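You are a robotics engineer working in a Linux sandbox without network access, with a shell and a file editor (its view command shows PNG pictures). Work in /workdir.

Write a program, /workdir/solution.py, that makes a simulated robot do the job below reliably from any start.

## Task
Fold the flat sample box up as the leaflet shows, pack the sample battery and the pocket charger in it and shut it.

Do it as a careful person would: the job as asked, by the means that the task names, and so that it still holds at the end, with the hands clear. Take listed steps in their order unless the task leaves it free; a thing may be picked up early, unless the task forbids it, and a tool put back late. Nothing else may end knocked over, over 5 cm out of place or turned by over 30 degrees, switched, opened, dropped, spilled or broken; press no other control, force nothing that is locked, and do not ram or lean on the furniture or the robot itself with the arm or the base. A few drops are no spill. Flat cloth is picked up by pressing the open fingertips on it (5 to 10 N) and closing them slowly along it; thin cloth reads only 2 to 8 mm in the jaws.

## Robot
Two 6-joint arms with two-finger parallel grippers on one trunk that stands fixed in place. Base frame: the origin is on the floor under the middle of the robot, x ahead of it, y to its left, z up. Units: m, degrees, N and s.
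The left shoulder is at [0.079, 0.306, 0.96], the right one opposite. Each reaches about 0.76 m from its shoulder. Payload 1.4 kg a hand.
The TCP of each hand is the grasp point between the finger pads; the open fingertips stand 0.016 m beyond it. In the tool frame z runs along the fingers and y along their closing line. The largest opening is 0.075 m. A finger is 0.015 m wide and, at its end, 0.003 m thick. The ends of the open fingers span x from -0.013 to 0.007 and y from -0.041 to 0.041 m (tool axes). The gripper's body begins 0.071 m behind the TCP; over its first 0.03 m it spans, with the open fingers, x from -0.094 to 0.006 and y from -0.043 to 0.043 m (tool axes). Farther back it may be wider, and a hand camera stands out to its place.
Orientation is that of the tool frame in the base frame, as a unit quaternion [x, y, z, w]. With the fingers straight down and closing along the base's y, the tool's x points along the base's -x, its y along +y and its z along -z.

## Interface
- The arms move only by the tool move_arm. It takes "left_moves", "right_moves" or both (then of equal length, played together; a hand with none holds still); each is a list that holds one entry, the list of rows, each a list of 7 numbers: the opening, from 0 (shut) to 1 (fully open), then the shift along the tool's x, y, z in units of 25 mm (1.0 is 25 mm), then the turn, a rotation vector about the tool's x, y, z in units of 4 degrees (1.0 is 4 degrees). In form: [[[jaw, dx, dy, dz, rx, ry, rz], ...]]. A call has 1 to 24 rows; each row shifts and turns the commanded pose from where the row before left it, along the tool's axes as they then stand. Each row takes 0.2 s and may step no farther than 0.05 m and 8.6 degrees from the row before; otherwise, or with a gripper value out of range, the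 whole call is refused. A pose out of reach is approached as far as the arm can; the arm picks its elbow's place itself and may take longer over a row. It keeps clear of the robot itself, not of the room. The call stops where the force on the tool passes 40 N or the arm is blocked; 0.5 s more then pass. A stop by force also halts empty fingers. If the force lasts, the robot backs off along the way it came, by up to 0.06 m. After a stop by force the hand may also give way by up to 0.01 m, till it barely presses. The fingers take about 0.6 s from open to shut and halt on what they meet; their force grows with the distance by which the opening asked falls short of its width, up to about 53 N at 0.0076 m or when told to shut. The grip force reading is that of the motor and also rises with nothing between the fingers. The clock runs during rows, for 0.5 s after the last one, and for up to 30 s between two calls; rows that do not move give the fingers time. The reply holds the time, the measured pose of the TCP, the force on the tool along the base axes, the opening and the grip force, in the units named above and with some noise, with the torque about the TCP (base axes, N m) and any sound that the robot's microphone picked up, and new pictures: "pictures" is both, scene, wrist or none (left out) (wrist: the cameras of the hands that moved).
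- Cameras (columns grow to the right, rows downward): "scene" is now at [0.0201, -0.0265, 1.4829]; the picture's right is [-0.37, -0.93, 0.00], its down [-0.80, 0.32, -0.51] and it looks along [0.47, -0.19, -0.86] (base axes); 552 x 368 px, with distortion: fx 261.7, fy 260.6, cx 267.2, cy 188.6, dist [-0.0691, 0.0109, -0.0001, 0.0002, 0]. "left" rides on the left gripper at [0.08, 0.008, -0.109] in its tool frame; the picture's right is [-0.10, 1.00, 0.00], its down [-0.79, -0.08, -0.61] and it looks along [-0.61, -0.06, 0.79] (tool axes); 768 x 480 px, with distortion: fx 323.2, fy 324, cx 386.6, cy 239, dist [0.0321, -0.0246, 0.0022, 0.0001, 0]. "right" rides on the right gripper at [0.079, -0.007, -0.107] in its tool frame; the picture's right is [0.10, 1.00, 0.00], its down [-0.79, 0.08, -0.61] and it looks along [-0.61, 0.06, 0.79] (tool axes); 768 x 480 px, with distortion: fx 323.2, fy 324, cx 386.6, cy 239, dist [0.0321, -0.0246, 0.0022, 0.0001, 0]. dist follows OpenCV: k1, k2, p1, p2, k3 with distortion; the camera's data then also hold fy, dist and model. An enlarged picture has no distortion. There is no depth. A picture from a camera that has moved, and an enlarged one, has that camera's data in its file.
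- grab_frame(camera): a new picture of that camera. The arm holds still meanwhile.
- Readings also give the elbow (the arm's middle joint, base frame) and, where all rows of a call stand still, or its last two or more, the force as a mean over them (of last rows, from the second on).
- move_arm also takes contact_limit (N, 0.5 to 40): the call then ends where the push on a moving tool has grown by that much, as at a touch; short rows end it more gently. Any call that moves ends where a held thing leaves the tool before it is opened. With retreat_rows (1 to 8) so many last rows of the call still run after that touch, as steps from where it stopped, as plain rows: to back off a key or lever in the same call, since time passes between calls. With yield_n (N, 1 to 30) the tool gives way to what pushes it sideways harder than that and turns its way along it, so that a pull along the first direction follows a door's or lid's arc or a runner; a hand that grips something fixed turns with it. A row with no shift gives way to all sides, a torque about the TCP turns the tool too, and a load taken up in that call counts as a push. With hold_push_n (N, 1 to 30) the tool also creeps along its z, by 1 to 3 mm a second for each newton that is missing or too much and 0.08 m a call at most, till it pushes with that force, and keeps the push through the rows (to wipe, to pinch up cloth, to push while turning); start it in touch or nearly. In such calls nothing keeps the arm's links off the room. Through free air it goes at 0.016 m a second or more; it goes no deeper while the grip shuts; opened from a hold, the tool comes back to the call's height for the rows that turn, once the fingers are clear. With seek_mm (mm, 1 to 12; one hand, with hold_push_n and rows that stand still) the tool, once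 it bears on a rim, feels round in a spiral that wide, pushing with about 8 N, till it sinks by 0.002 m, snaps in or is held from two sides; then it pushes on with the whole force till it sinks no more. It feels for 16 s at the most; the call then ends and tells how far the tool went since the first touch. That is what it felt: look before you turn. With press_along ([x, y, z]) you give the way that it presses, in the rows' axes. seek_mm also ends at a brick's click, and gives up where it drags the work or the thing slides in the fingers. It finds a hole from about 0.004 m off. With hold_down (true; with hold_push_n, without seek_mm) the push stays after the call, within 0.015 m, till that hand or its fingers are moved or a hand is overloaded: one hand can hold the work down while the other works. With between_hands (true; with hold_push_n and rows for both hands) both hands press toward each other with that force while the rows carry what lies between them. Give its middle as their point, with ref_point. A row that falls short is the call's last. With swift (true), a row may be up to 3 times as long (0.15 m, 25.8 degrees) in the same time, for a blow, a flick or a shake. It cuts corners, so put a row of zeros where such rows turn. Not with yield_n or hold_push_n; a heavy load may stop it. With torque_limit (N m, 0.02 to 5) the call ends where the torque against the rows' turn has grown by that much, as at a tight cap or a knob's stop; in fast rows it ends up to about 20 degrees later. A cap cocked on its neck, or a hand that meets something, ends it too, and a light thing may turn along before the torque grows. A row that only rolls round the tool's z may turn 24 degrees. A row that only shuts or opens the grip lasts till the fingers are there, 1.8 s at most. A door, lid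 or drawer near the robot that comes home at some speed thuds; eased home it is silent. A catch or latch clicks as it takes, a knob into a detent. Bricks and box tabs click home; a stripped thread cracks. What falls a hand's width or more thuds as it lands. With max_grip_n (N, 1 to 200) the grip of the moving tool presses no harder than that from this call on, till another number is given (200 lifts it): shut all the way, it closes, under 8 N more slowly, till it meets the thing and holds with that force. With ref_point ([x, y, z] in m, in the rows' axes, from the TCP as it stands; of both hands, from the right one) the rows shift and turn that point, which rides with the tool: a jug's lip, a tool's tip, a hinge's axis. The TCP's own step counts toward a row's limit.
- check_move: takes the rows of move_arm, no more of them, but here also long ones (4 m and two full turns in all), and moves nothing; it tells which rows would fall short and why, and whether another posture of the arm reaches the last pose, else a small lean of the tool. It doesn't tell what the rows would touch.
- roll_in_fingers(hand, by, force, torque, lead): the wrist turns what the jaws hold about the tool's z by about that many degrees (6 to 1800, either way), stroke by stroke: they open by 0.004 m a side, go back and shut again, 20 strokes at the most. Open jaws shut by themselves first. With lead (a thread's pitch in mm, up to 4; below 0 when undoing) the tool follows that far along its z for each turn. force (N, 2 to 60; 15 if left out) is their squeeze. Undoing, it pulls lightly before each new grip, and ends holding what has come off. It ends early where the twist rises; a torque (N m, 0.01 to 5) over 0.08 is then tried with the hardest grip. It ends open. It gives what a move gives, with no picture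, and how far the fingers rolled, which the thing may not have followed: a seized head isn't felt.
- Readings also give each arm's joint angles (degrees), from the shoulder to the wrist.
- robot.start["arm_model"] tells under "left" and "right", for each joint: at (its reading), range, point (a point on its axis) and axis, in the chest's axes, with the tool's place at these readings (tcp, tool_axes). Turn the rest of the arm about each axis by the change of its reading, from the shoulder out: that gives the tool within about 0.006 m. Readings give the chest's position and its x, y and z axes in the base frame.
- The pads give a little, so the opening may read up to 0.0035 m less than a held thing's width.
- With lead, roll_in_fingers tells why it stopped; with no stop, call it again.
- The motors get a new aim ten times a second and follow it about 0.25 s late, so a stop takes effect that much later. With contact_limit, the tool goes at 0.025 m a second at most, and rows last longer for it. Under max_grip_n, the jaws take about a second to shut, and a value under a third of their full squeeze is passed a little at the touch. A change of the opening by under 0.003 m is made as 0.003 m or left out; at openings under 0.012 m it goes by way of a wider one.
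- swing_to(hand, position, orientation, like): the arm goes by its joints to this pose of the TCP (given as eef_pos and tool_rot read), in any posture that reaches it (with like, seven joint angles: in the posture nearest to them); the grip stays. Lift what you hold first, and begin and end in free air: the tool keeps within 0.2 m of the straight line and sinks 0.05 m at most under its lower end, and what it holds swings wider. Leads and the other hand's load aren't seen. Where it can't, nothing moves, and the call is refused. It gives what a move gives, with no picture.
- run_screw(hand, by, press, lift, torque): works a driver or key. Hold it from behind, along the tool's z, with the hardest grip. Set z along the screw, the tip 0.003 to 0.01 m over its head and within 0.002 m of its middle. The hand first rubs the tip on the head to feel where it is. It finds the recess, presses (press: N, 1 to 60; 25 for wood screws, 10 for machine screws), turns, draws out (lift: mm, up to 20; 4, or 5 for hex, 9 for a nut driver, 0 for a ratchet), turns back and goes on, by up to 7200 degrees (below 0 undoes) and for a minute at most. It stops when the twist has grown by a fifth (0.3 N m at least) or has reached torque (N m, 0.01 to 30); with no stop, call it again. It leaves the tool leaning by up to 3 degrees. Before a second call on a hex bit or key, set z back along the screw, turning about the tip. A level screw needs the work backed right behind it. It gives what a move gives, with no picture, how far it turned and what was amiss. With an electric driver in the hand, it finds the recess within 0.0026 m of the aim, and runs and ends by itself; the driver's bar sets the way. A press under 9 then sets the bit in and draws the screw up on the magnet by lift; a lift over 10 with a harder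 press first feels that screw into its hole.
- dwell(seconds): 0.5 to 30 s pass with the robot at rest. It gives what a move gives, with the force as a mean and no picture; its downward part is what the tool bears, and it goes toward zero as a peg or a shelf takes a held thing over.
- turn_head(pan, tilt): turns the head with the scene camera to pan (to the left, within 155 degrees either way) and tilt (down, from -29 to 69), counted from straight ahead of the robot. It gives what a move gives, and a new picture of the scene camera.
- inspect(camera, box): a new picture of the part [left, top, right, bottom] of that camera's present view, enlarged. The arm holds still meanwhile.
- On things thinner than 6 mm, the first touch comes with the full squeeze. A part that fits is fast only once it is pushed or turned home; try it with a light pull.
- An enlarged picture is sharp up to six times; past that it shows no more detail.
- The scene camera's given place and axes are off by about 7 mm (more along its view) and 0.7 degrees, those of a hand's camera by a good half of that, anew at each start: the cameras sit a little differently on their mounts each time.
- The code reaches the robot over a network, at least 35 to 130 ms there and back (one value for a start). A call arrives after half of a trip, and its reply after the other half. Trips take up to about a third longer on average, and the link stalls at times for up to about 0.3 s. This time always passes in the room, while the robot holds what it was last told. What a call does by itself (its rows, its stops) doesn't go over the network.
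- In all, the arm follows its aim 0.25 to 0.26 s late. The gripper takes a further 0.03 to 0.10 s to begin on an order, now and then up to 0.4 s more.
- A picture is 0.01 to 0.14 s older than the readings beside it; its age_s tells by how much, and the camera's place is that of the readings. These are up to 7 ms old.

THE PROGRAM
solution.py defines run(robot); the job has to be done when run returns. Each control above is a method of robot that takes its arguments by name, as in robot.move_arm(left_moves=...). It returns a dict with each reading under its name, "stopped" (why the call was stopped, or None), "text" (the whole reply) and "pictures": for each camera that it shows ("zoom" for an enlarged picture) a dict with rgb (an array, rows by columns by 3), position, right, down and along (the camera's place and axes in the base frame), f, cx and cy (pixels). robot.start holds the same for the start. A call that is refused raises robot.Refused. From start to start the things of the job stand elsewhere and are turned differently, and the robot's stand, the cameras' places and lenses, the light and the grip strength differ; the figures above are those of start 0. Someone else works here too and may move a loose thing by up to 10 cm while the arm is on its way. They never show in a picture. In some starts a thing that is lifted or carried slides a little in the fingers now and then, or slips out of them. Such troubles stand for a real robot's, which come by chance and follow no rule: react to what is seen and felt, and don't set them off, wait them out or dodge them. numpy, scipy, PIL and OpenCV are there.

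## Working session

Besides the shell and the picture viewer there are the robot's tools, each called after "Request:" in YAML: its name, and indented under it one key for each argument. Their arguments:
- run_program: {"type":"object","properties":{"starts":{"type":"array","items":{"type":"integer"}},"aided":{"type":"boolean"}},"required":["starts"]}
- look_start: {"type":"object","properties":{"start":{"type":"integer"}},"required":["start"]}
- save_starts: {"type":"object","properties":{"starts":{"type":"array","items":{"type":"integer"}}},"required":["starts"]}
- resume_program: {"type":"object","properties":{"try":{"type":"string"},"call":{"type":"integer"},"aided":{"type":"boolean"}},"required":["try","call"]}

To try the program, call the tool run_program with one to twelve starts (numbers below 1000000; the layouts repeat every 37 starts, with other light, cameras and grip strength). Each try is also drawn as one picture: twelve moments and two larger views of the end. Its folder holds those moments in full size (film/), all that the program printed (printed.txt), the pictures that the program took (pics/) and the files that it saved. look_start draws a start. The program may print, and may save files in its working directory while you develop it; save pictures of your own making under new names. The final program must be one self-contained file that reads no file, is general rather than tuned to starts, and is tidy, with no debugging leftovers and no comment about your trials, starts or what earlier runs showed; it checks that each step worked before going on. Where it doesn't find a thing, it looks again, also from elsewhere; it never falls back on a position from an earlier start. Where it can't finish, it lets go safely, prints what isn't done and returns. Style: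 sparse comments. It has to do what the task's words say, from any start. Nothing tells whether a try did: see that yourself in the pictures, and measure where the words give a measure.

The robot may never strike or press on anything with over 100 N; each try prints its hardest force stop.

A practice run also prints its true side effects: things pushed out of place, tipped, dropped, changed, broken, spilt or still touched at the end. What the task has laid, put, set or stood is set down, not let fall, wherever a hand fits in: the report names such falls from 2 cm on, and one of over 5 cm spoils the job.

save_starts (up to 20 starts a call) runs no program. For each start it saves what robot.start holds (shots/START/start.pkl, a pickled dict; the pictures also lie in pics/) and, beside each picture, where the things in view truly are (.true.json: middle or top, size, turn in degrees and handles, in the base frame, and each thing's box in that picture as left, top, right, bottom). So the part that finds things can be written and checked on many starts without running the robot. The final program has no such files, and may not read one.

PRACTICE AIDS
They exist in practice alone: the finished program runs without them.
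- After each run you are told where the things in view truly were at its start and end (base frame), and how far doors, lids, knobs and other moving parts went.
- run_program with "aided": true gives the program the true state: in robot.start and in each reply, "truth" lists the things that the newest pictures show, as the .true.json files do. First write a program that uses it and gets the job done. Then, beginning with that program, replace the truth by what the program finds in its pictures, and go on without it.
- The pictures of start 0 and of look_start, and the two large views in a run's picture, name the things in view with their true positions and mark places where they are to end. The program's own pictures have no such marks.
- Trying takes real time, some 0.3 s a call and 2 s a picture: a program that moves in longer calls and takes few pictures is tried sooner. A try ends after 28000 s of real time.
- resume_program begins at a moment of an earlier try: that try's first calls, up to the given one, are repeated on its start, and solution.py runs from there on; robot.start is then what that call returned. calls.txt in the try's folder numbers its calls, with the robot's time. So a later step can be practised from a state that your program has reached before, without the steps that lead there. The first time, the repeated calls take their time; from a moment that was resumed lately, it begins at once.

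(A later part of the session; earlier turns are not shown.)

Request:
run_program:
  starts: [20,21,22,23,24,25,26,27,28,29]

```text
start 20: the program ran to its end; ended at 1185 s after 528 calls; force stops 0; side effects: none; picture: runs/074_start20/film.png
truly, at the start (base frame, m): flat sample box middle [0.387, -0.089, 0.741], turned -163.0 degrees; sample battery middle [0.453, 0.185, 0.748], turned -111.0 degrees; flat sample box inside top [0.387, -0.091, 0.743], turned -163.0 degrees; pocket charger middle [0.43, -0.448, 0.749], turned 77.0 degrees; flat sample box right back ear middle [0.304, -0.212, 0.741], turned to 0.0 degrees (shut 90.0, open 0.0); flat sample box right lid wing middle [0.344, -0.301, 0.741], turned to 0.0 degrees (shut 90.0, open 0.0); flat sample box back wall middle [0.415, -0.181, 0.741], turned to -0.0 degrees (shut 90.0, open 0.0); flat sample box right side middle [0.276, -0.123, 0.741], turned to -0.0 degrees (shut 90.0, open 0.0); flat sample box lid middle [0.441, -0.267, 0.741], turned to -0.0 degrees (shut 90.0, open 0.0); flat sample box lid flap middle [0.467, -0.349, 0.741], turned to -0.0 degrees (shut 90.0, open 0.0); flat sample box left back ear middle [0.524, -0.144, 0.741], turned to 0.0 degrees (shut 90.0, open 0.0); flat sample box right front ear middle [0.249, -0.035, 0.741], turned to -0.0 degrees (shut 90.0, open 0.0); flat sample box left lid wing middle [0.541, -0.24, 0.741], turned to 0.0 degrees (shut 90.0, open 0.0); flat sample box front wall middle [0.359, 0.002, 0.741], turned to -0.0 degrees (shut 90.0, open 0.0); flat sample box left side middle [0.497, -0.055, 0.741], turned to -0.0 degrees (shut 90.0, open 0.0); flat sample box wall top middle [0.349, 0.033, 0.741], turned to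 -0.0 degrees (shut 90.0, open 0.0)
truly, at the end (base frame, m): flat sample box middle [0.49, 0.312, 0.741], turned 139.0 degrees; sample battery middle [0.452, 0.318, 0.751], turned 139.0 degrees; flat sample box inside top [0.489, 0.311, 0.743], turned 139.0 degrees; pocket charger middle [0.311, 0.135, 0.749], turned 77.0 degrees; flat sample box right side middle [0.424, 0.368, 0.771], turned to 90.5 degrees (shut 90.0, open 0.0); flat sample box right back ear middle [0.405, 0.3, 0.77], turned to 88.2 degrees (shut 90.0, open 0.0); flat sample box right lid wing middle [0.315, 0.234, 0.799], turned to 89.5 degrees (shut 90.0, open 0.0); flat sample box wall top middle [0.531, 0.36, 0.8], turned to 81.9 degrees (shut 90.0, open 0.0); flat sample box inner wall middle [0.529, 0.357, 0.772], turned to 97.3 degrees (shut 90.0, open 0.0); flat sample box front wall middle [0.533, 0.363, 0.771], turned to 89.6 degrees (shut 90.0, open 0.0); flat sample box back wall middle [0.428, 0.24, 0.747], turned to 10.2 degrees (shut 90.0, open 0.0); flat sample box lid middle [0.374, 0.176, 0.779], turned to 16.1 degrees (shut 90.0, open 0.0); flat sample box lid flap middle [0.336, 0.132, 0.83], turned to 57.6 degrees (shut 90.0, open 0.0); flat sample box left back ear middle [0.491, 0.225, 0.771], turned to 86.4 degrees (shut 90.0, open 0.0); flat sample box left side middle [0.556, 0.256, 0.771], turned to 89.5 degrees (shut 90.0, open 0.0); flat sample box left lid wing middle [0.442, 0.126, 0.799], turned to 84.3 degrees (shut 90.0, open 0.0)
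truly, parts that move: flat sample box right back ear turns from 90 (shut) to 0 (open) degrees: 0 at the start, -8.9 to 151.2 on the way, 88.2 at the end; flat sample box right lid wing turns from 90 (shut) to 0 (open) degrees: 0 at the start, 0 to 150.7 on the way, 89.5 at the end; flat sample box back wall turns from 90 (shut) to 0 (open) degrees: -0 at the start, -0.1 to 72.6 on the way, 10.2 at the end; flat sample box right side turns from 90 (shut) to 0 (open) degrees: -0 at the start, -0 to 138.7 on the way, 90.5 at the end; flat sample box lid turns from 90 (shut) to 0 (open) degrees: -0 at the start, -0 to 44.9 on the way, 16.1 at the end; flat sample box lid flap turns from 90 (shut) to 0 (open) degrees: -0 at the start, -14.9 to 104.7 on the way, 57.6 at the end; flat sample box left back ear turns from 90 (shut) to 0 (open) degrees: 0 at the start, -2.1 to 146.7 on the way, 86.4 at the end; flat sample box right front ear turns from 90 (shut) to 0 (open) degrees: -0 at the start, -8.9 to 151 on the way, 89.6 at the end
Hitch: the box has moved
Hitch: the charger has moved
Hitch: the charger has moved
Hitch: the charger has moved
Hitch: the charger has moved
Hitch: the charger has moved
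Not done: packing the charger, tucking the flap in, shutting the lid.

start 21: the program ran to its end; ended at 1202 s after 508 calls; force stops 0; side effects: none; picture: runs/074_start21/film.png
truly, at the start (base frame, m): flat sample box middle [0.44, -0.18, 0.741], turned 22.0 degrees; sample battery middle [0.442, 0.374, 0.748], turned 180.0 degrees; flat sample box inside top [0.44, -0.178, 0.743], turned 22.0 degrees; pocket charger middle [0.528, -0.472, 0.749], turned -120.0 degrees; flat sample box left front ear middle [0.367, -0.308, 0.741], turned to -0.0 degrees (shut 90.0, open 0.0); flat sample box lid flap middle [0.34, 0.073, 0.741], turned to -0.0 degrees (shut 90.0, open 0.0); flat sample box left side middle [0.333, -0.222, 0.741], turned to -0.0 degrees (shut 90.0, open 0.0); flat sample box inner wall middle [0.499, -0.329, 0.741], turned to -0.0 degrees (shut 90.0, open 0.0); flat sample box wall top middle [0.487, -0.299, 0.741], turned to -0.0 degrees (shut 90.0, open 0.0); flat sample box front wall middle [0.475, -0.269, 0.741], turned to -0.0 degrees (shut 90.0, open 0.0)
truly, at the end (base frame, m): flat sample box middle [0.394, -0.044, 0.741], turned 0.0 degrees; sample battery middle [0.362, -0.038, 0.751], turned 1.0 degrees; flat sample box wall top middle [0.395, -0.108, 0.8], turned to 86.0 degrees (shut 90.0, open 0.0)
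truly, parts that move: flat sample box left front ear turns from 90 (shut) to 0 (open) degrees: -0 at the start, -6.6 to 150.8 on the way, 89.6 at the end; flat sample box lid flap turns from 90 (shut) to 0 (open) degrees: -0 at the start, -20.5 to 113.9 on the way, 86.2 at the end; flat sample box left side turns from 90 (shut) to 0 (open) degrees: -0 at the start, -0 to 137.6 on the way, 89.7 at the end; flat sample box inner wall turns from 90 (shut) to 0 (open) degrees: -0 at the start, -0 to 93.9 on the way, 93.8 at the end; flat sample box wall top turns from 90 (shut) to 0 (open) degrees: -0 at the start, -0.1 to 89.2 on the way, 86 at the end; flat sample box front wall turns from 90 (shut) to 0 (open) degrees: -0 at the start, -0 to 91.6 on the way, 89.5 at the end; flat sample box left back ear turns from 90 (shut) to 0 (open) degrees: 0 at the start, -6.6 to 150.1 on the way, 89.4 at the end; flat sample box lid turns from 90 (shut) to 0 (open) degrees: -0 at the start, -0 to 93 on the way, 93 at the end
The box is folded, packed and shut.

start 22: the program ran to its end; ended at 1199 s after 505 calls; force stops 0; side effects: none; picture: runs/074_start22/film.png
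truly, at the start (base frame, m): flat sample box middle [0.448, -0.084, 0.741], turned 11.0 degrees; sample battery middle [0.532, 0.323, 0.748], turned 139.0 degrees; flat sample box inside top [0.448, -0.082, 0.743], turned 11.0 degrees; pocket charger middle [0.334, -0.377, 0.749], turned 157.0 degrees; flat sample box left lid wing middle [0.31, 0.082, 0.741], turned to 0.0 degrees (shut 90.0, open 0.0); flat sample box lid middle [0.412, 0.099, 0.741], turned to -0.0 degrees (shut 90.0, open 0.0); flat sample box left back ear middle [0.317, -0.016, 0.741], turned to 0.0 degrees (shut 90.0, open 0.0); flat sample box lid flap middle [0.395, 0.183, 0.741], turned to -0.0 degrees (shut 90.0, open 0.0); flat sample box back wall middle [0.429, 0.01, 0.741], turned to -0.0 degrees (shut 90.0, open 0.0); flat sample box left front ear middle [0.353, -0.197, 0.741], turned to -0.0 degrees (shut 90.0, open 0.0); flat sample box left side middle [0.335, -0.106, 0.741], turned to -0.0 degrees (shut 90.0, open 0.0); flat sample box right lid wing middle [0.512, 0.123, 0.741], turned to 0.0 degrees (shut 90.0, open 0.0); flat sample box right back ear middle [0.543, 0.03, 0.741], turned to 0.0 degrees (shut 90.0, open 0.0); flat sample box front wall middle [0.467, -0.177, 0.741], turned to -0.0 degrees (shut 90.0, open 0.0); flat sample box wall top middle [0.474, -0.209, 0.741], turned to -0.0 degrees (shut 90.0, open 0.0); flat sample box inner wall middle [0.48, -0.24, 0.741], turned to -0.0 degrees (shut 90.0, open 0.0)
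truly, at the end (base frame, m): sample battery middle [0.368, -0.042, 0.751], turned 178.0 degrees; flat sample box wall top middle [0.4, -0.116, 0.8], turned to 84.5 degrees (shut 90.0, open 0.0); flat sample box front wall middle [0.4, -0.119, 0.771], turned to 89.5 degrees (shut 90.0, open 0.0)
truly, parts that move: flat sample box left lid wing turns from 90 (shut) to 0 (open) degrees: 0 at the start, 0 to 151 on the way, 88.9 at the end; flat sample box lid turns from 90 (shut) to 0 (open) degrees: -0 at the start, -0.1 to 95.1 on the way, 95.1 at the end; flat sample box left back ear turns from 90 (shut) to 0 (open) degrees: 0 at the start, -3.3 to 150.5 on the way, 89.4 at the end; flat sample box lid flap turns from 90 (shut) to 0 (open) degrees: -0 at the start, -15.6 to 111.7 on the way, 84.7 at the end; flat sample box back wall turns from 90 (shut) to 0 (open) degrees: -0 at the start, -0.5 to 90.4 on the way, 88 at the end; flat sample box left front ear turns from 90 (shut) to 0 (open) degrees: -0 at the start, -3.3 to 150.7 on the way, 89.6 at the end; flat sample box left side turns from 90 (shut) to 0 (open) degrees: -0 at the start, -0 to 135.7 on the way, 89.8 at the end; flat sample box right lid wing turns from 90 (shut) to 0 (open) degrees: 0 at the start, 0 to 150.9 on the way, 89.2 at the end
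The box is folded, packed and shut.

start 23: the program ran to its end; ended at 1111 s after 473 calls; force stops 0; side effects: none; picture: runs/074_start23/film.png
truly, at the start (base frame, m): flat sample box middle [0.394, 0.098, 0.741], turned -165.0 degrees; sample battery middle [0.506, 0.33, 0.748], turned -130.0 degrees; flat sample box inside top [0.395, 0.097, 0.743], turned -165.0 degrees; pocket charger middle [0.546, -0.236, 0.749], turned -167.0 degrees; flat sample box lid flap middle [0.463, -0.165, 0.741], turned to -0.0 degrees (shut 90.0, open 0.0); flat sample box inner wall middle [0.354, 0.253, 0.741], turned to -0.0 degrees (shut 90.0, open 0.0); flat sample box right lid wing middle [0.342, -0.111, 0.741], turned to 0.0 degrees (shut 90.0, open 0.0); flat sample box wall top middle [0.362, 0.222, 0.741], turned to -0.0 degrees (shut 90.0, open 0.0); flat sample box front wall middle [0.37, 0.191, 0.741], turned to -0.0 degrees (shut 90.0, open 0.0); flat sample box lid middle [0.441, -0.082, 0.741], turned to -0.0 degrees (shut 90.0, open 0.0)
truly, at the end (base frame, m): flat sample box middle [0.391, 0.056, 0.741], turned -180.0 degrees; sample battery middle [0.356, 0.053, 0.751], turned 180.0 degrees; flat sample box wall top middle [0.39, 0.12, 0.8], turned to 81.5 degrees (shut 90.0, open 0.0)
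truly, parts that move: flat sample box lid flap turns from 90 (shut) to 0 (open) degrees: -0 at the start, -17 to 114.7 on the way, 87.8 at the end; flat sample box inner wall turns from 90 (shut) to 0 (open) degrees: -0 at the start, -0 to 107.4 on the way, 97.8 at the end; flat sample box right lid wing turns from 90 (shut) to 0 (open) degrees: 0 at the start, 0 to 150.8 on the way, 89.2 at the end; flat sample box wall top turns from 90 (shut) to 0 (open) degrees: -0 at the start, -0.1 to 93.2 on the way, 81.5 at the end; flat sample box front wall turns from 90 (shut) to 0 (open) degrees: -0 at the start, -0 to 90.9 on the way, 89.6 at the end; flat sample box lid turns from 90 (shut) to 0 (open) degrees: -0 at the start, -0.1 to 92 on the way, 92 at the end; flat sample box right front ear turns from 90 (shut) to 0 (open) degrees: -0 at the start, -3.5 to 151.1 on the way, 89.6 at the end; flat sample box left front ear turns from 90 (shut) to 0 (open) degrees: -0 at the start, -2.4 to 147.3 on the way, 89.6 at the end
The box is folded, packed and shut.

start 24: the program ran to its end; ended at 1297 s after 526 calls; force stops 0; side effects: none; picture: runs/074_start24/film.png
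truly, at the start (base frame, m): flat sample box middle [0.407, -0.066, 0.741], turned 153.0 degrees; sample battery middle [0.478, 0.338, 0.748], turned 165.0 degrees; flat sample box inside top [0.406, -0.067, 0.743], turned 153.0 degrees; pocket charger middle [0.427, -0.459, 0.749], turned 159.0 degrees; flat sample box back wall middle [0.363, -0.151, 0.741], turned to -0.0 degrees (shut 90.0, open 0.0); flat sample box right back ear middle [0.262, -0.095, 0.741], turned to 0.0 degrees (shut 90.0, open 0.0); flat sample box right lid wing middle [0.228, -0.186, 0.741], turned to 0.0 degrees (shut 90.0, open 0.0); flat sample box lid middle [0.321, -0.231, 0.741], turned to -0.0 degrees (shut 90.0, open 0.0); flat sample box right side middle [0.305, -0.013, 0.741], turned to -0.0 degrees (shut 90.0, open 0.0); flat sample box lid flap middle [0.282, -0.307, 0.741], turned to 0.0 degrees (shut 90.0, open 0.0); flat sample box left lid wing middle [0.412, -0.282, 0.741], turned to 0.0 degrees (shut 90.0, open 0.0); flat sample box left back ear middle [0.467, -0.201, 0.741], turned to 0.0 degrees (shut 90.0, open 0.0); flat sample box left side middle [0.51, -0.119, 0.741], turned to -0.0 degrees (shut 90.0, open 0.0); flat sample box right front ear middle [0.347, 0.069, 0.741], turned to -0.0 degrees (shut 90.0, open 0.0); flat sample box front wall middle [0.451, 0.019, 0.741], turned to -0.0 degrees (shut 90.0, open 0.0); flat sample box wall top middle [0.466, 0.048, 0.741], turned to -0.0 degrees (shut 90.0, open 0.0)
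truly, at the end (base frame, m): flat sample box middle [0.405, 0.036, 0.741], turned -179.0 degrees; sample battery middle [0.37, 0.03, 0.751], turned -178.0 degrees; flat sample box wall top middle [0.404, 0.099, 0.8], turned to 83.2 degrees (shut 90.0, open 0.0)
truly, parts that move: flat sample box back wall turns from 90 (shut) to 0 (open) degrees: -0 at the start, -0.5 to 90.4 on the way, 87.8 at the end; flat sample box right back ear turns from 90 (shut) to 0 (open) degrees: 0 at the start, -6.9 to 151.1 on the way, 89.4 at the end; flat sample box right lid wing turns from 90 (shut) to 0 (open) degrees: 0 at the start, 0 to 150.4 on the way, 89.1 at the end; flat sample box lid turns from 90 (shut) to 0 (open) degrees: -0 at the start, -0 to 91.8 on the way, 91.8 at the end; flat sample box right side turns from 90 (shut) to 0 (open) degrees: -0 at the start, -0 to 137.8 on the way, 89.2 at the end; flat sample box lid flap turns from 90 (shut) to 0 (open) degrees: 0 at the start, -16.3 to 108.8 on the way, 87 at the end; flat sample box left lid wing turns from 90 (shut) to 0 (open) degrees: 0 at the start, 0 to 151.7 on the way, 89.6 at the end; flat sample box left back ear turns from 90 (shut) to 0 (open) degrees: 0 at the start, -2.7 to 149 on the way, 89.4 at the end
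The box is folded, packed and shut.

start 25: the program ran to its end; ended at 1221 s after 506 calls; force stops 0; side effects: none; picture: runs/074_start25/film.png
truly, at the start (base frame, m): flat sample box middle [0.482, -0.063, 0.741], turned 22.0 degrees; sample battery middle [0.45, 0.291, 0.748], turned 78.0 degrees; flat sample box inside top [0.481, -0.061, 0.743], turned 22.0 degrees; pocket charger middle [0.489, -0.418, 0.749], turned 24.0 degrees; flat sample box left front ear middle [0.41, -0.192, 0.741], turned to -0.0 degrees (shut 90.0, open 0.0); flat sample box left side middle [0.375, -0.107, 0.741], turned to -0.0 degrees (shut 90.0, open 0.0); flat sample box left lid wing middle [0.314, 0.073, 0.741], turned to 0.0 degrees (shut 90.0, open 0.0); flat sample box lid middle [0.411, 0.109, 0.741], turned to -0.0 degrees (shut 90.0, open 0.0); flat sample box lid flap middle [0.379, 0.189, 0.741], turned to -0.0 degrees (shut 90.0, open 0.0); flat sample box left back ear middle [0.34, -0.021, 0.741], turned to 0.0 degrees (shut 90.0, open 0.0); flat sample box front wall middle [0.518, -0.152, 0.741], turned to -0.0 degrees (shut 90.0, open 0.0); flat sample box wall top middle [0.531, -0.182, 0.741], turned to -0.0 degrees (shut 90.0, open 0.0); flat sample box inner wall middle [0.543, -0.211, 0.741], turned to -0.0 degrees (shut 90.0, open 0.0); flat sample box back wall middle [0.446, 0.026, 0.741], turned to -0.0 degrees (shut 90.0, open 0.0); flat sample box right lid wing middle [0.506, 0.152, 0.741], turned to 0.0 degrees (shut 90.0, open 0.0); flat sample box right back ear middle [0.554, 0.067, 0.741], turned to 0.0 degrees (shut 90.0, open 0.0)
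truly, at the end (base frame, m): flat sample box middle [0.411, -0.056, 0.741], turned 0.0 degrees; sample battery middle [0.377, -0.05, 0.751], turned -180.0 degrees; flat sample box wall top middle [0.411, -0.119, 0.8], turned to 80.6 degrees (shut 90.0, open 0.0)
truly, parts that move: flat sample box left front ear turns from 90 (shut) to 0 (open) degrees: -0 at the start, -2.8 to 150.2 on the way, 89.6 at the end; flat sample box left side turns from 90 (shut) to 0 (open) degrees: -0 at the start, -0 to 135.8 on the way, 89.9 at the end; flat sample box left lid wing turns from 90 (shut) to 0 (open) degrees: 0 at the start, 0 to 151.3 on the way, 89.6 at the end; flat sample box lid turns from 90 (shut) to 0 (open) degrees: -0 at the start, -0.1 to 92.1 on the way, 92.1 at the end; flat sample box lid flap turns from 90 (shut) to 0 (open) degrees: -0 at the start, -16.5 to 113.4 on the way, 87.7 at the end; flat sample box left back ear turns from 90 (shut) to 0 (open) degrees: 0 at the start, -2.7 to 151.1 on the way, 89.5 at the end; flat sample box front wall turns from 90 (shut) to 0 (open) degrees: -0 at the start, -0 to 91.1 on the way, 89.6 at the end; flat sample box wall top turns from 90 (shut) to 0 (open) degrees: -0 at the start, -0.1 to 94.8 on the way, 80.6 at the end
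The box is folded, packed and shut.

start 26: the program ran to its end; ended at 1856 s after 786 calls; force stops 1, the hardest at 41 N; side effects: none; picture: runs/074_start26/film.png
truly, at the start (base frame, m): flat sample box middle [0.505, 0.079, 0.741], turned -146.0 degrees; sample battery middle [0.659, 0.36, 0.748], turned 6.0 degrees; flat sample box inside top [0.506, 0.078, 0.743], turned -146.0 degrees; pocket charger middle [0.507, -0.4, 0.749], turned 154.0 degrees; flat sample box right back ear middle [0.46, -0.062, 0.741], turned to 0.0 degrees (shut 90.0, open 0.0); flat sample box right side middle [0.408, 0.015, 0.741], turned to -0.0 degrees (shut 90.0, open 0.0); flat sample box right lid wing middle [0.524, -0.136, 0.741], turned to 0.0 degrees (shut 90.0, open 0.0); flat sample box right front ear middle [0.357, 0.093, 0.741], turned to -0.0 degrees (shut 90.0, open 0.0); flat sample box back wall middle [0.558, 0.0, 0.741], turned to -0.0 degrees (shut 90.0, open 0.0); flat sample box lid middle [0.608, -0.076, 0.741], turned to -0.0 degrees (shut 90.0, open 0.0); flat sample box inner wall middle [0.416, 0.213, 0.741], turned to -0.0 degrees (shut 90.0, open 0.0); flat sample box front wall middle [0.452, 0.159, 0.741], turned to -0.0 degrees (shut 90.0, open 0.0); flat sample box wall top middle [0.434, 0.186, 0.741], turned to -0.0 degrees (shut 90.0, open 0.0); flat sample box lid flap middle [0.655, -0.147, 0.741], turned to -0.0 degrees (shut 90.0, open 0.0); flat sample box left front ear middle [0.55, 0.22, 0.741], turned to -0.0 degrees (shut 90.0, open 0.0)
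truly, at the end (base frame, m): flat sample box middle [0.474, 0.043, 0.741], turned -171.0 degrees; sample battery middle [0.435, 0.027, 0.751], turned 10.0 degrees; flat sample box inside top [0.474, 0.041, 0.743], turned -171.0 degrees; pocket charger middle [0.51, 0.038, 0.752], turned 13.0 degrees; flat sample box lid flap middle [0.506, -0.174, 0.843], turned to 78.1 degrees (shut 90.0, open 0.0); flat sample box right lid wing middle [0.413, -0.135, 0.806], turned to 79.3 degrees (shut 90.0, open 0.0)
truly, parts that move: flat sample box right back ear turns from 90 (shut) to 0 (open) degrees: 0 at the start, -5.3 to 151 on the way, 89.7 at the end; flat sample box right side turns from 90 (shut) to 0 (open) degrees: -0 at the start, -0 to 137.3 on the way, 90.3 at the end; flat sample box right lid wing turns from 90 (shut) to 0 (open) degrees: 0 at the start, 0 to 150 on the way, 79.3 at the end; flat sample box right front ear turns from 90 (shut) to 0 (open) degrees: -0 at the start, -5.3 to 150.7 on the way, 89.6 at the end; flat sample box back wall turns from 90 (shut) to 0 (open) degrees: -0 at the start, -0.3 to 90.9 on the way, 12.6 at the end; flat sample box lid turns from 90 (shut) to 0 (open) degrees: -0 at the start, -0 to 41.4 on the way, 19.5 at the end; flat sample box inner wall turns from 90 (shut) to 0 (open) degrees: -0 at the start, -0 to 94.8 on the way, 93.9 at the end; flat sample box front wall turns from 90 (shut) to 0 (open) degrees: -0 at the start, -0 to 91.4 on the way, 89.5 at the end
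Hitch: the card is not between the fingers
Hitch: stopped in row 2 (left hand): the held thing left the tool; the commanded pose is now the measured one
Hitch: stopped in row 9 (left hand): the force on the tool passed its limit at 41 N (the readings are from after the stop); the commanded pose is now the measured one
Hitch: the card is not between the fingers
Not done: tucking the flap in, shutting the lid.

start 27: the program ran to its end; ended at 1164 s after 495 calls; force stops 0; side effects: none; picture: runs/074_start27/film.png
truly, at the start (base frame, m): flat sample box middle [0.488, -0.035, 0.741], turned -179.0 degrees; sample battery middle [0.387, 0.318, 0.748], turned -143.0 degrees; flat sample box inside top [0.488, -0.037, 0.743], turned -179.0 degrees; pocket charger middle [0.696, -0.35, 0.749], turned -138.0 degrees; flat sample box right front ear middle [0.37, 0.056, 0.741], turned to -0.0 degrees (shut 90.0, open 0.0); flat sample box inner wall middle [0.485, 0.125, 0.741], turned to -0.0 degrees (shut 90.0, open 0.0); flat sample box wall top middle [0.485, 0.093, 0.741], turned to -0.0 degrees (shut 90.0, open 0.0); flat sample box right side middle [0.372, -0.037, 0.741], turned to -0.0 degrees (shut 90.0, open 0.0); flat sample box front wall middle [0.486, 0.061, 0.741], turned to -0.0 degrees (shut 90.0, open 0.0); flat sample box lid flap middle [0.493, -0.307, 0.741], turned to -0.0 degrees (shut 90.0, open 0.0); flat sample box right lid wing middle [0.388, -0.226, 0.741], turned to 0.0 degrees (shut 90.0, open 0.0); flat sample box right back ear middle [0.374, -0.13, 0.741], turned to 0.0 degrees (shut 90.0, open 0.0); flat sample box left front ear middle [0.601, 0.06, 0.741], turned to -0.0 degrees (shut 90.0, open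 0.0); flat sample box lid middle [0.491, -0.221, 0.741], turned to -0.0 degrees (shut 90.0, open 0.0); flat sample box back wall middle [0.489, -0.131, 0.741], turned to -0.0 degrees (shut 90.0, open 0.0); flat sample box left side middle [0.603, -0.033, 0.741], turned to -0.0 degrees (shut 90.0, open 0.0)
truly, at the end (base frame, m): flat sample box middle [0.409, 0.055, 0.741], turned -178.0 degrees; sample battery middle [0.376, 0.047, 0.751], turned -177.0 degrees; flat sample box wall top middle [0.407, 0.119, 0.8], turned to 81.1 degrees (shut 90.0, open 0.0); flat sample box front wall middle [0.407, 0.122, 0.771], turned to 89.6 degrees (shut 90.0, open 0.0)
truly, parts that move: flat sample box right front ear turns from 90 (shut) to 0 (open) degrees: -0 at the start, -6.4 to 150.2 on the way, 89.6 at the end; flat sample box inner wall turns from 90 (shut) to 0 (open) degrees: -0 at the start, -0 to 99.6 on the way, 98.1 at the end; flat sample box wall top turns from 90 (shut) to 0 (open) degrees: -0 at the start, -0 to 96.9 on the way, 81.1 at the end; flat sample box right side turns from 90 (shut) to 0 (open) degrees: -0 at the start, -0 to 137.8 on the way, 90.5 at the end; flat sample box front wall turns from 90 (shut) to 0 (open) degrees: -0 at the start, -0 to 91.1 on the way, 89.6 at the end; flat sample box lid flap turns from 90 (shut) to 0 (open) degrees: -0 at the start, -15.8 to 114.4 on the way, 88 at the end; flat sample box right lid wing turns from 90 (shut) to 0 (open) degrees: 0 at the start, 0 to 150.6 on the way, 89.2 at the end; flat sample box right back ear turns from 90 (shut) to 0 (open) degrees: 0 at the start, -6.3 to 150.5 on the way, 89.5 at the end
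The box is folded, packed and shut.

start 28: the program ran to its end; ended at 1092 s after 500 calls; force stops 0; side effects: none; picture: runs/074_start28/film.png
truly, at the start (base frame, m): flat sample box middle [0.401, -0.119, 0.741], turned -12.0 degrees; sample battery middle [0.45, 0.275, 0.748], turned -30.0 degrees; flat sample box inside top [0.401, -0.117, 0.743], turned -12.0 degrees; pocket charger middle [0.558, -0.398, 0.749], turned 51.0 degrees; flat sample box left lid wing middle [0.34, 0.088, 0.741], turned to 0.0 degrees (shut 90.0, open 0.0); flat sample box left back ear middle [0.308, -0.004, 0.741], turned to 0.0 degrees (shut 90.0, open 0.0); flat sample box lid middle [0.44, 0.064, 0.741], turned to -0.0 degrees (shut 90.0, open 0.0); flat sample box back wall middle [0.421, -0.025, 0.741], turned to -0.0 degrees (shut 90.0, open 0.0); flat sample box lid flap middle [0.458, 0.147, 0.741], turned to -0.0 degrees (shut 90.0, open 0.0); flat sample box left side middle [0.288, -0.094, 0.741], turned to -0.0 degrees (shut 90.0, open 0.0); flat sample box right lid wing middle [0.542, 0.045, 0.741], turned to 0.0 degrees (shut 90.0, open 0.0); flat sample box right back ear middle [0.533, -0.052, 0.741], turned to 0.0 degrees (shut 90.0, open 0.0); flat sample box left front ear middle [0.269, -0.185, 0.741], turned to -0.0 degrees (shut 90.0, open 0.0); flat sample box right side middle [0.514, -0.143, 0.741], turned to -0.0 degrees (shut 90.0, open 0.0); flat sample box front wall middle [0.381, -0.212, 0.741], turned to -0.0 degrees (shut 90.0, open 0.0); flat sample box inner wall middle [0.367, -0.275, 0.741], turned to -0.0 degrees (shut 90.0, open 0.0)
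truly, at the end (base frame, m): sample battery middle [0.374, -0.054, 0.751], turned -1.0 degrees; flat sample box wall top middle [0.408, -0.119, 0.8], turned to 80.6 degrees (shut 90.0, open 0.0); flat sample box front wall middle [0.408, -0.123, 0.771], turned to 89.6 degrees (shut 90.0, open 0.0)
truly, parts that move: flat sample box left lid wing turns from 90 (shut) to 0 (open) degrees: 0 at the start, 0 to 150.7 on the way, 89.2 at the end; flat sample box left back ear turns from 90 (shut) to 0 (open) degrees: 0 at the start, -5.7 to 150.5 on the way, 89.4 at the end; flat sample box lid turns from 90 (shut) to 0 (open) degrees: -0 at the start, -0 to 95.1 on the way, 95.1 at the end; flat sample box back wall turns from 90 (shut) to 0 (open) degrees: -0 at the start, -0 to 90.4 on the way, 88 at the end; flat sample box lid flap turns from 90 (shut) to 0 (open) degrees: -0 at the start, -14.2 to 113 on the way, 84.7 at the end; flat sample box left side turns from 90 (shut) to 0 (open) degrees: -0 at the start, -0 to 136.8 on the way, 89.8 at the end; flat sample box right lid wing turns from 90 (shut) to 0 (open) degrees: 0 at the start, 0 to 150.6 on the way, 89.1 at the end; flat sample box right back ear turns from 90 (shut) to 0 (open) degrees: 0 at the start, -2.5 to 151.1 on the way, 89.4 at the end
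The box is folded, packed and shut.

start 29: the program ran to its end; ended at 1190 s after 488 calls; force stops 0; side effects: none; picture: runs/074_start29/film.png
truly, at the start (base frame, m): flat sample box middle [0.41, -0.002, 0.741], turned -43.0 degrees; sample battery middle [0.302, 0.177, 0.748], turned 85.0 degrees; flat sample box inside top [0.411, 0.0, 0.743], turned -43.0 degrees; pocket charger middle [0.336, -0.287, 0.749], turned -74.0 degrees; flat sample box inner wall middle [0.301, -0.119, 0.741], turned to -0.0 degrees (shut 90.0, open 0.0); flat sample box wall top middle [0.322, -0.095, 0.741], turned to -0.0 degrees (shut 90.0, open 0.0); flat sample box front wall middle [0.344, -0.072, 0.741], turned to -0.0 degrees (shut 90.0, open 0.0); flat sample box left side middle [0.325, 0.077, 0.741], turned to -0.0 degrees (shut 90.0, open 0.0); flat sample box left front ear middle [0.262, 0.01, 0.741], turned to -0.0 degrees (shut 90.0, open 0.0); flat sample box right front ear middle [0.431, -0.148, 0.741], turned to -0.0 degrees (shut 90.0, open 0.0); flat sample box left back ear middle [0.389, 0.145, 0.741], turned to 0.0 degrees (shut 90.0, open 0.0); flat sample box right side middle [0.494, -0.081, 0.741], turned to -0.0 degrees (shut 90.0, open 0.0); flat sample box back wall middle [0.475, 0.068, 0.741], turned to -0.0 degrees (shut 90.0, open 0.0); flat sample box left lid wing middle [0.463, 0.207, 0.741], turned to 0.0 degrees (shut 90.0, open 0.0); flat sample box right back ear middle [0.557, -0.013, 0.741], turned to 0.0 degrees (shut 90.0, open 0.0); flat sample box lid middle [0.537, 0.135, 0.741], turned to -0.0 degrees (shut 90.0, open 0.0)
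truly, at the end (base frame, m): flat sample box middle [0.418, -0.049, 0.741], turned 1.0 degrees; sample battery middle [0.382, -0.046, 0.751], turned 1.0 degrees
truly, parts that move: flat sample box inner wall turns from 90 (shut) to 0 (open) degrees: -0 at the start, -0 to 110.3 on the way, 97.9 at the end; flat sample box wall top turns from 90 (shut) to 0 (open) degrees: -0 at the start, -0 to 97.2 on the way, 81.4 at the end; flat sample box front wall turns from 90 (shut) to 0 (open) degrees: -0 at the start, -0 to 90.9 on the way, 89.6 at the end; flat sample box left side turns from 90 (shut) to 0 (open) degrees: -0 at the start, -0 to 135 on the way, 89.7 at the end; flat sample box left front ear turns from 90 (shut) to 0 (open) degrees: -0 at the start, -2 to 151.5 on the way, 89.6 at the end; flat sample box right front ear turns from 90 (shut) to 0 (open) degrees: -0 at the start, -2.7 to 150.7 on the way, 89.6 at the end; flat sample box left back ear turns from 90 (shut) to 0 (open) degrees: 0 at the start, -2 to 150.7 on the way, 89.4 at the end; flat sample box right side turns from 90 (shut) to 0 (open) degrees: -0 at the start, -0 to 135.8 on the way, 90 at the end
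The box is folded, packed and shut.
```

View /workdir/runs/074_start20/film.png

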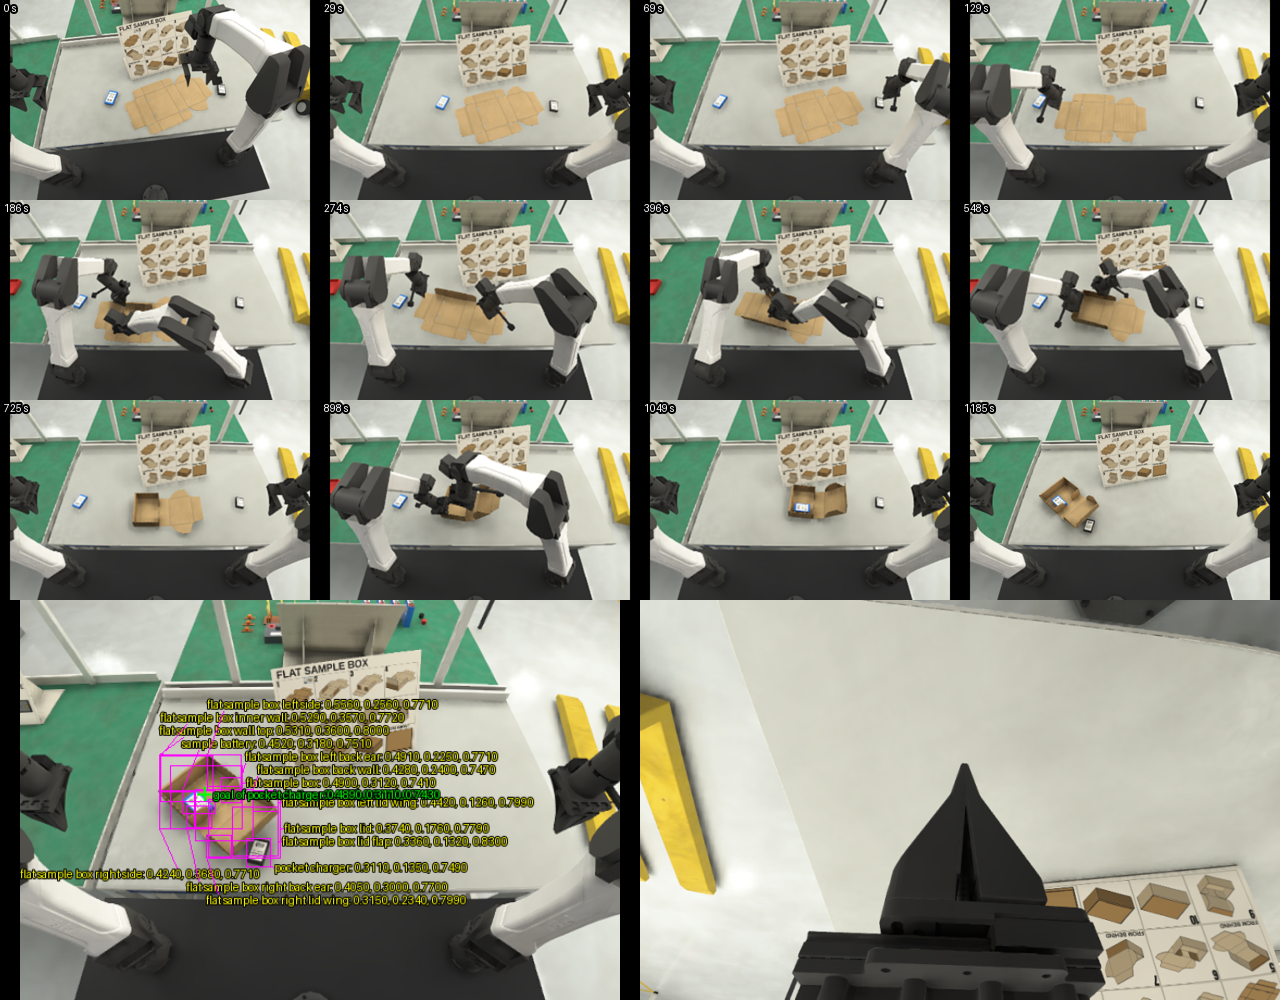

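View /workdir/runs/074_start26/film.png

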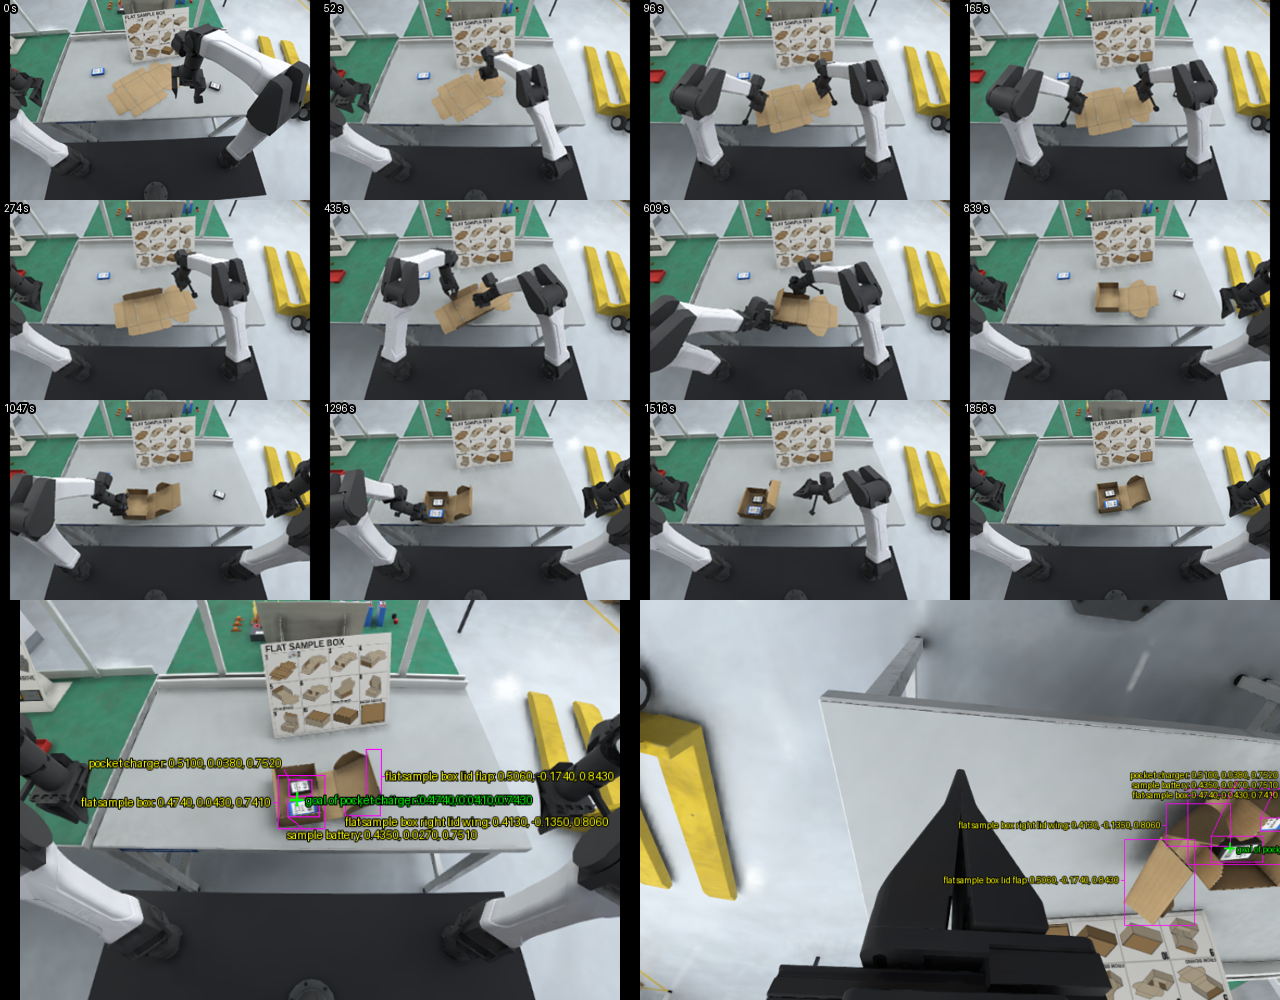

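```bash
cd /workdir; ls runs/074_start20 runs/074_start20/pics | head -20; ls runs/074_start20/pics | wc -l; sed -n 80,200p dev/hook.py; cat dev/pc; tail -5 runs/074_start20/calls.txt | cut -c1-200
```

```text
runs/074_start20:
calls.txt
film
film.png
pics
printed.txt
solution.py

runs/074_start20/pics:
000_left.json
000_left.png
000_right.json
000_right.png
000_scene.json
000_scene.png
006_scene.json
006_scene.png
007_zoom.json
007_zoom.png
008_scene.json
328
@patch(Arm, 'learn')
def _(old, s, tip, R, noise):
    p, S = s.real(); n = s.sightings; old(s, tip, R, noise)
    log('learn', s.name, ((tip - p) * 1e3).round(1), np.degrees(logm(R @ S.T)).round(1), 'mount', (np.median(s.mounts or [ZERO], 0) * 1e3).round(1), len(s.mounts), '' if s.sightings > n else 'REJECTED')
@patch(Hitch, '__init__')
def _(old, s, *a):
    log('HITCH', a, ' < '.join(f'{f.name}:{f.lineno}' for f in traceback.extract_stack()[-3:-10:-1] if f.name not in ('<lambda>', '_')))
@patch(globals(), 'attempt')
def _(old, cell, action):
    Dev.cell = cell
    if cell.table is not None and getattr(action, '__name__', '') == 'act':
        keep = {k: v for k, v in vars(cell).items() if k not in ('robot', 'overview', 'pan')}
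        Dev.states[Dev.n] = plain(keep); pickle.dump(Dev.states, open('states.pkl', 'wb'))
        step = next(c.cell_contents for c in action.__closure__ if isinstance(c.cell_contents, Step))
        log('=====', step.name)
        if Dev.stop and Dev.stop(step): raise Finished
    old(cell, action)
class Finished(Exception): pass
def plain(v):
    import io
    class P(pickle.Pickler):
        def persistent_id(s, o): return o.__name__ if isinstance(o, type) and o.__name__ in globals() and globals()[o.__name__] is o else None
        def reducer_override(s, o):
            if type(o).__name__ in ('Arm', 'Box', 'Item', 'Table'): return object.__new__, (type(o),), dict(vars(o))
            return NotImplemented
    f = io.BytesIO(); P(f).dump(v); return f.getvalue()
def unplain(b):
    import io
    class U(pickle.Unpickler):
        def persistent_load(s, n): return globals()[n]
    return U(io.BytesIO(b)).load()
for _n in ('slide_item', 'move_box', 'nudge', 'carry_in'):
    @patch(globals(), _n)
    def _(old, cell, *a, _n=_n):
        log(_n, *[getattr(x, 'name', x) for x in a]); old(cell, *a)
def revive(robot, number, call):
    cell = Cell.__new__(Cell); cell.robot = robot; cell.pan = cell.overview = None
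    vars(cell).update(unplain(pickle.load(open(glob.glob(f'/workdir/runs/{number:03d}_*/states.pkl' if isinstance(number, int) else f'/workdir/runs/{number}/states.pkl')[0], 'rb'))[call]))
    vars(cell).setdefault('pressed', False); Dev.n = call; Dev.cell = cell
    return cell
RESUME = None
real_run = run
def run(robot):
    t0 = time.time()
    try:
        if RESUME:
            cell = revive(robot, *RESUME)
            for i in cell.items: vars(i).setdefault('packed', False)
            if cell.box['far wing'] > 45: globals()['plan'] = lambda c, p=plan: p(c)[5:]
            print(work(cell))
        else: real_run(robot)
    except Finished: pass
    except Exception: log(traceback.format_exc()); print(traceback.format_exc()[-600:])
    log('END', f'{time.time()-t0:.0f}s real', {k: round(v) for k, v in Dev.spent.items()}); print('END', tell(Dev.cell), Dev.n, 'calls')
#!/usr/bin/env python3
"""dev/pc RUN call...: sheet of the pictures taken at these calls"""
import sys,glob,os,re
sys.path.insert(0,'/workdir/dev')
from sheet import sheet
d=glob.glob(f'/workdir/runs/{sys.argv[1]}')[0]
calls=[int(l.split()[0]) for l in open(d+'/calls.txt') if re.search('inspect|grab_frame|turn_head',l)]
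pics=sorted((f for f in glob.glob(d+'/pics/*.png') if not os.path.basename(f).startswith('000')),key=lambda f:int(os.path.basename(f).split('_')[0]))
assert len(calls)==len(pics),(len(calls),len(pics))
m=dict(zip(calls,pics)); fs=[m[int(c)] for c in sys.argv[2:] if int(c) in m]; print([os.path.basename(f) for f in fs])
if not os.environ.get('N'): sheet(fs,min(3,len(fs)),w=int(os.environ.get('W',420)))
524 1179.8 s move_arm
525 1180.6 s swing_to
526 1181.3 s swing_to
527 1185.2 s move_arm
528 1185.2 s inspect
```

```bash
cd /workdir && ./build ""
```

```text
(no output)
```

Request:
run_program:
  starts: [20,26]
  aided: true

```text
start 20: the program ran to its end; ended at 1172 s after 504 calls; force stops 0; side effects: none; picture: runs/075_start20/film.png
truly, at the start (base frame, m): flat sample box middle [0.387, -0.089, 0.741], turned -163.0 degrees; sample battery middle [0.453, 0.185, 0.748], turned -111.0 degrees; flat sample box inside top [0.387, -0.091, 0.743], turned -163.0 degrees; pocket charger middle [0.43, -0.448, 0.749], turned 77.0 degrees; flat sample box right back ear middle [0.304, -0.212, 0.741], turned to 0.0 degrees (shut 90.0, open 0.0); flat sample box right lid wing middle [0.344, -0.301, 0.741], turned to 0.0 degrees (shut 90.0, open 0.0); flat sample box back wall middle [0.415, -0.181, 0.741], turned to -0.0 degrees (shut 90.0, open 0.0); flat sample box right side middle [0.276, -0.123, 0.741], turned to -0.0 degrees (shut 90.0, open 0.0); flat sample box lid middle [0.441, -0.267, 0.741], turned to -0.0 degrees (shut 90.0, open 0.0); flat sample box lid flap middle [0.467, -0.349, 0.741], turned to -0.0 degrees (shut 90.0, open 0.0); flat sample box left back ear middle [0.524, -0.144, 0.741], turned to 0.0 degrees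 (shut 90.0, open 0.0); flat sample box right front ear middle [0.249, -0.035, 0.741], turned to -0.0 degrees (shut 90.0, open 0.0); flat sample box left lid wing middle [0.541, -0.24, 0.741], turned to 0.0 degrees (shut 90.0, open 0.0); flat sample box front wall middle [0.359, 0.002, 0.741], turned to -0.0 degrees (shut 90.0, open 0.0); flat sample box left side middle [0.497, -0.055, 0.741], turned to -0.0 degrees (shut 90.0, open 0.0); flat sample box wall top middle [0.349, 0.033, 0.741], turned to -0.0 degrees (shut 90.0, open 0.0)
truly, at the end (base frame, m): flat sample box middle [0.407, 0.041, 0.741], turned 180.0 degrees; sample battery middle [0.371, 0.038, 0.751], turned -179.0 degrees; flat sample box wall top middle [0.407, 0.104, 0.8], turned to 82.7 degrees (shut 90.0, open 0.0)
truly, parts that move: flat sample box right back ear turns from 90 (shut) to 0 (open) degrees: 0 at the start, -7.4 to 150.9 on the way, 89.4 at the end; flat sample box right lid wing turns from 90 (shut) to 0 (open) degrees: 0 at the start, 0 to 151.1 on the way, 89.3 at the end; flat sample box back wall turns from 90 (shut) to 0 (open) degrees: -0 at the start, -0.2 to 90.4 on the way, 87.8 at the end; flat sample box right side turns from 90 (shut) to 0 (open) degrees: -0 at the start, -0 to 137.7 on the way, 89.9 at the end; flat sample box lid turns from 90 (shut) to 0 (open) degrees: -0 at the start, -0 to 92.8 on the way, 92.8 at the end; flat sample box lid flap turns from 90 (shut) to 0 (open) degrees: -0 at the start, -17 to 116 on the way, 87.1 at the end; flat sample box left back ear turns from 90 (shut) to 0 (open) degrees: 0 at the start, -3 to 149 on the way, 89.4 at the end; flat sample box right front ear turns from 90 (shut) to 0 (open) degrees: -0 at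 the start, -7.4 to 150.8 on the way, 89.6 at the end
The box is folded, packed and shut.
END box 0.407 -0.041 0 err(-5,-1,0.6) S+~90 S-~90 FE+~90 FE-=90 fr~90 top=83 in~98 BE+~92 BE-~93 bk~88 lid~92 flap~105 W+~89 W-~90 504 calls

start 26: the program ran to its end; ended at 1246 s after 533 calls; force stops 0; side effects: none; picture: runs/075_start26/film.png
truly, at the start (base frame, m): flat sample box middle [0.505, 0.079, 0.741], turned -146.0 degrees; sample battery middle [0.659, 0.36, 0.748], turned 6.0 degrees; flat sample box inside top [0.506, 0.078, 0.743], turned -146.0 degrees; pocket charger middle [0.507, -0.4, 0.749], turned 154.0 degrees; flat sample box right back ear middle [0.46, -0.062, 0.741], turned to 0.0 degrees (shut 90.0, open 0.0); flat sample box right side middle [0.408, 0.015, 0.741], turned to -0.0 degrees (shut 90.0, open 0.0); flat sample box right lid wing middle [0.524, -0.136, 0.741], turned to 0.0 degrees (shut 90.0, open 0.0); flat sample box right front ear middle [0.357, 0.093, 0.741], turned to -0.0 degrees (shut 90.0, open 0.0); flat sample box back wall middle [0.558, 0.0, 0.741], turned to -0.0 degrees (shut 90.0, open 0.0); flat sample box lid middle [0.608, -0.076, 0.741], turned to -0.0 degrees (shut 90.0, open 0.0); flat sample box inner wall middle [0.416, 0.213, 0.741], turned to -0.0 degrees (shut 90.0, open 0.0); flat sample box front wall middle [0.452, 0.159, 0.741], turned to -0.0 degrees (shut 90.0, open 0.0); flat sample box wall top middle [0.434, 0.186, 0.741], turned to -0.0 degrees (shut 90.0, open 0.0); flat sample box lid flap middle [0.655, -0.147, 0.741], turned to -0.0 degrees (shut 90.0, open 0.0); flat sample box left front ear middle [0.55, 0.22, 0.741], turned to -0.0 degrees (shut 90.0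, open 0.0)
truly, at the end (base frame, m): sample battery middle [0.372, 0.254, 0.751], turned 2.0 degrees; flat sample box inside top [0.408, 0.253, 0.743], turned -179.0 degrees; flat sample box wall top middle [0.407, 0.318, 0.8], turned to 86.0 degrees (shut 90.0, open 0.0); flat sample box front wall middle [0.407, 0.322, 0.771], turned to 89.5 degrees (shut 90.0, open 0.0); flat sample box inner wall middle [0.407, 0.315, 0.771], turned to 93.3 degrees (shut 90.0, open 0.0); flat sample box lid flap middle [0.407, 0.31, 0.775], turned to 87.8 degrees (shut 90.0, open 0.0); flat sample box right lid wing middle [0.326, 0.249, 0.778], turned to 88.5 degrees (shut 90.0, open 0.0); flat sample box right side middle [0.322, 0.253, 0.771], turned to 90.9 degrees (shut 90.0, open 0.0); flat sample box lid middle [0.408, 0.248, 0.8], turned to 92.0 degrees (shut 90.0, open 0.0); flat sample box right back ear middle [0.353, 0.19, 0.77], turned to 89.5 degrees (shut 90.0, open 0.0); flat sample box left side middle [0.495, 0.257, 0.771], turned to 89.3 degrees (shut 90.0, open 0.0); flat sample box back wall middle [0.41, 0.187, 0.771], turned to 87.8 degrees (shut 90.0, open 0.0)
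truly, parts that move: flat sample box right back ear turns from 90 (shut) to 0 (open) degrees: 0 at the start, -4.6 to 151.3 on the way, 89.5 at the end; flat sample box right side turns from 90 (shut) to 0 (open) degrees: -0 at the start, -0.1 to 136.6 on the way, 90.9 at the end; flat sample box right lid wing turns from 90 (shut) to 0 (open) degrees: 0 at the start, 0 to 148.9 on the way, 88.5 at the end; flat sample box right front ear turns from 90 (shut) to 0 (open) degrees: -0 at the start, -4.6 to 150.8 on the way, 89.6 at the end; flat sample box back wall turns from 90 (shut) to 0 (open) degrees: -0 at the start, -1 to 90.4 on the way, 87.8 at the end; flat sample box lid turns from 90 (shut) to 0 (open) degrees: -0 at the start, -0.1 to 92 on the way, 92 at the end; flat sample box inner wall turns from 90 (shut) to 0 (open) degrees: -0 at the start, -0 to 93.3 on the way, 93.3 at the end; flat sample box front wall turns from 90 (shut) to 0 (open) degrees: -0 at the start, -0 to 92.4 on the way, 89.5 at the end
The box is folded, packed and shut.
END box 0.408 -0.255 -1 err(1,3,0.2) S+=89 S-=91 FE+=90 FE-=90 fr=90 top=86(est 81) in=93(est 98) BE+~92 BE-=90 bk~87 lid=92 flap=88(est 60) W+=90 W-=88 533 calls
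```

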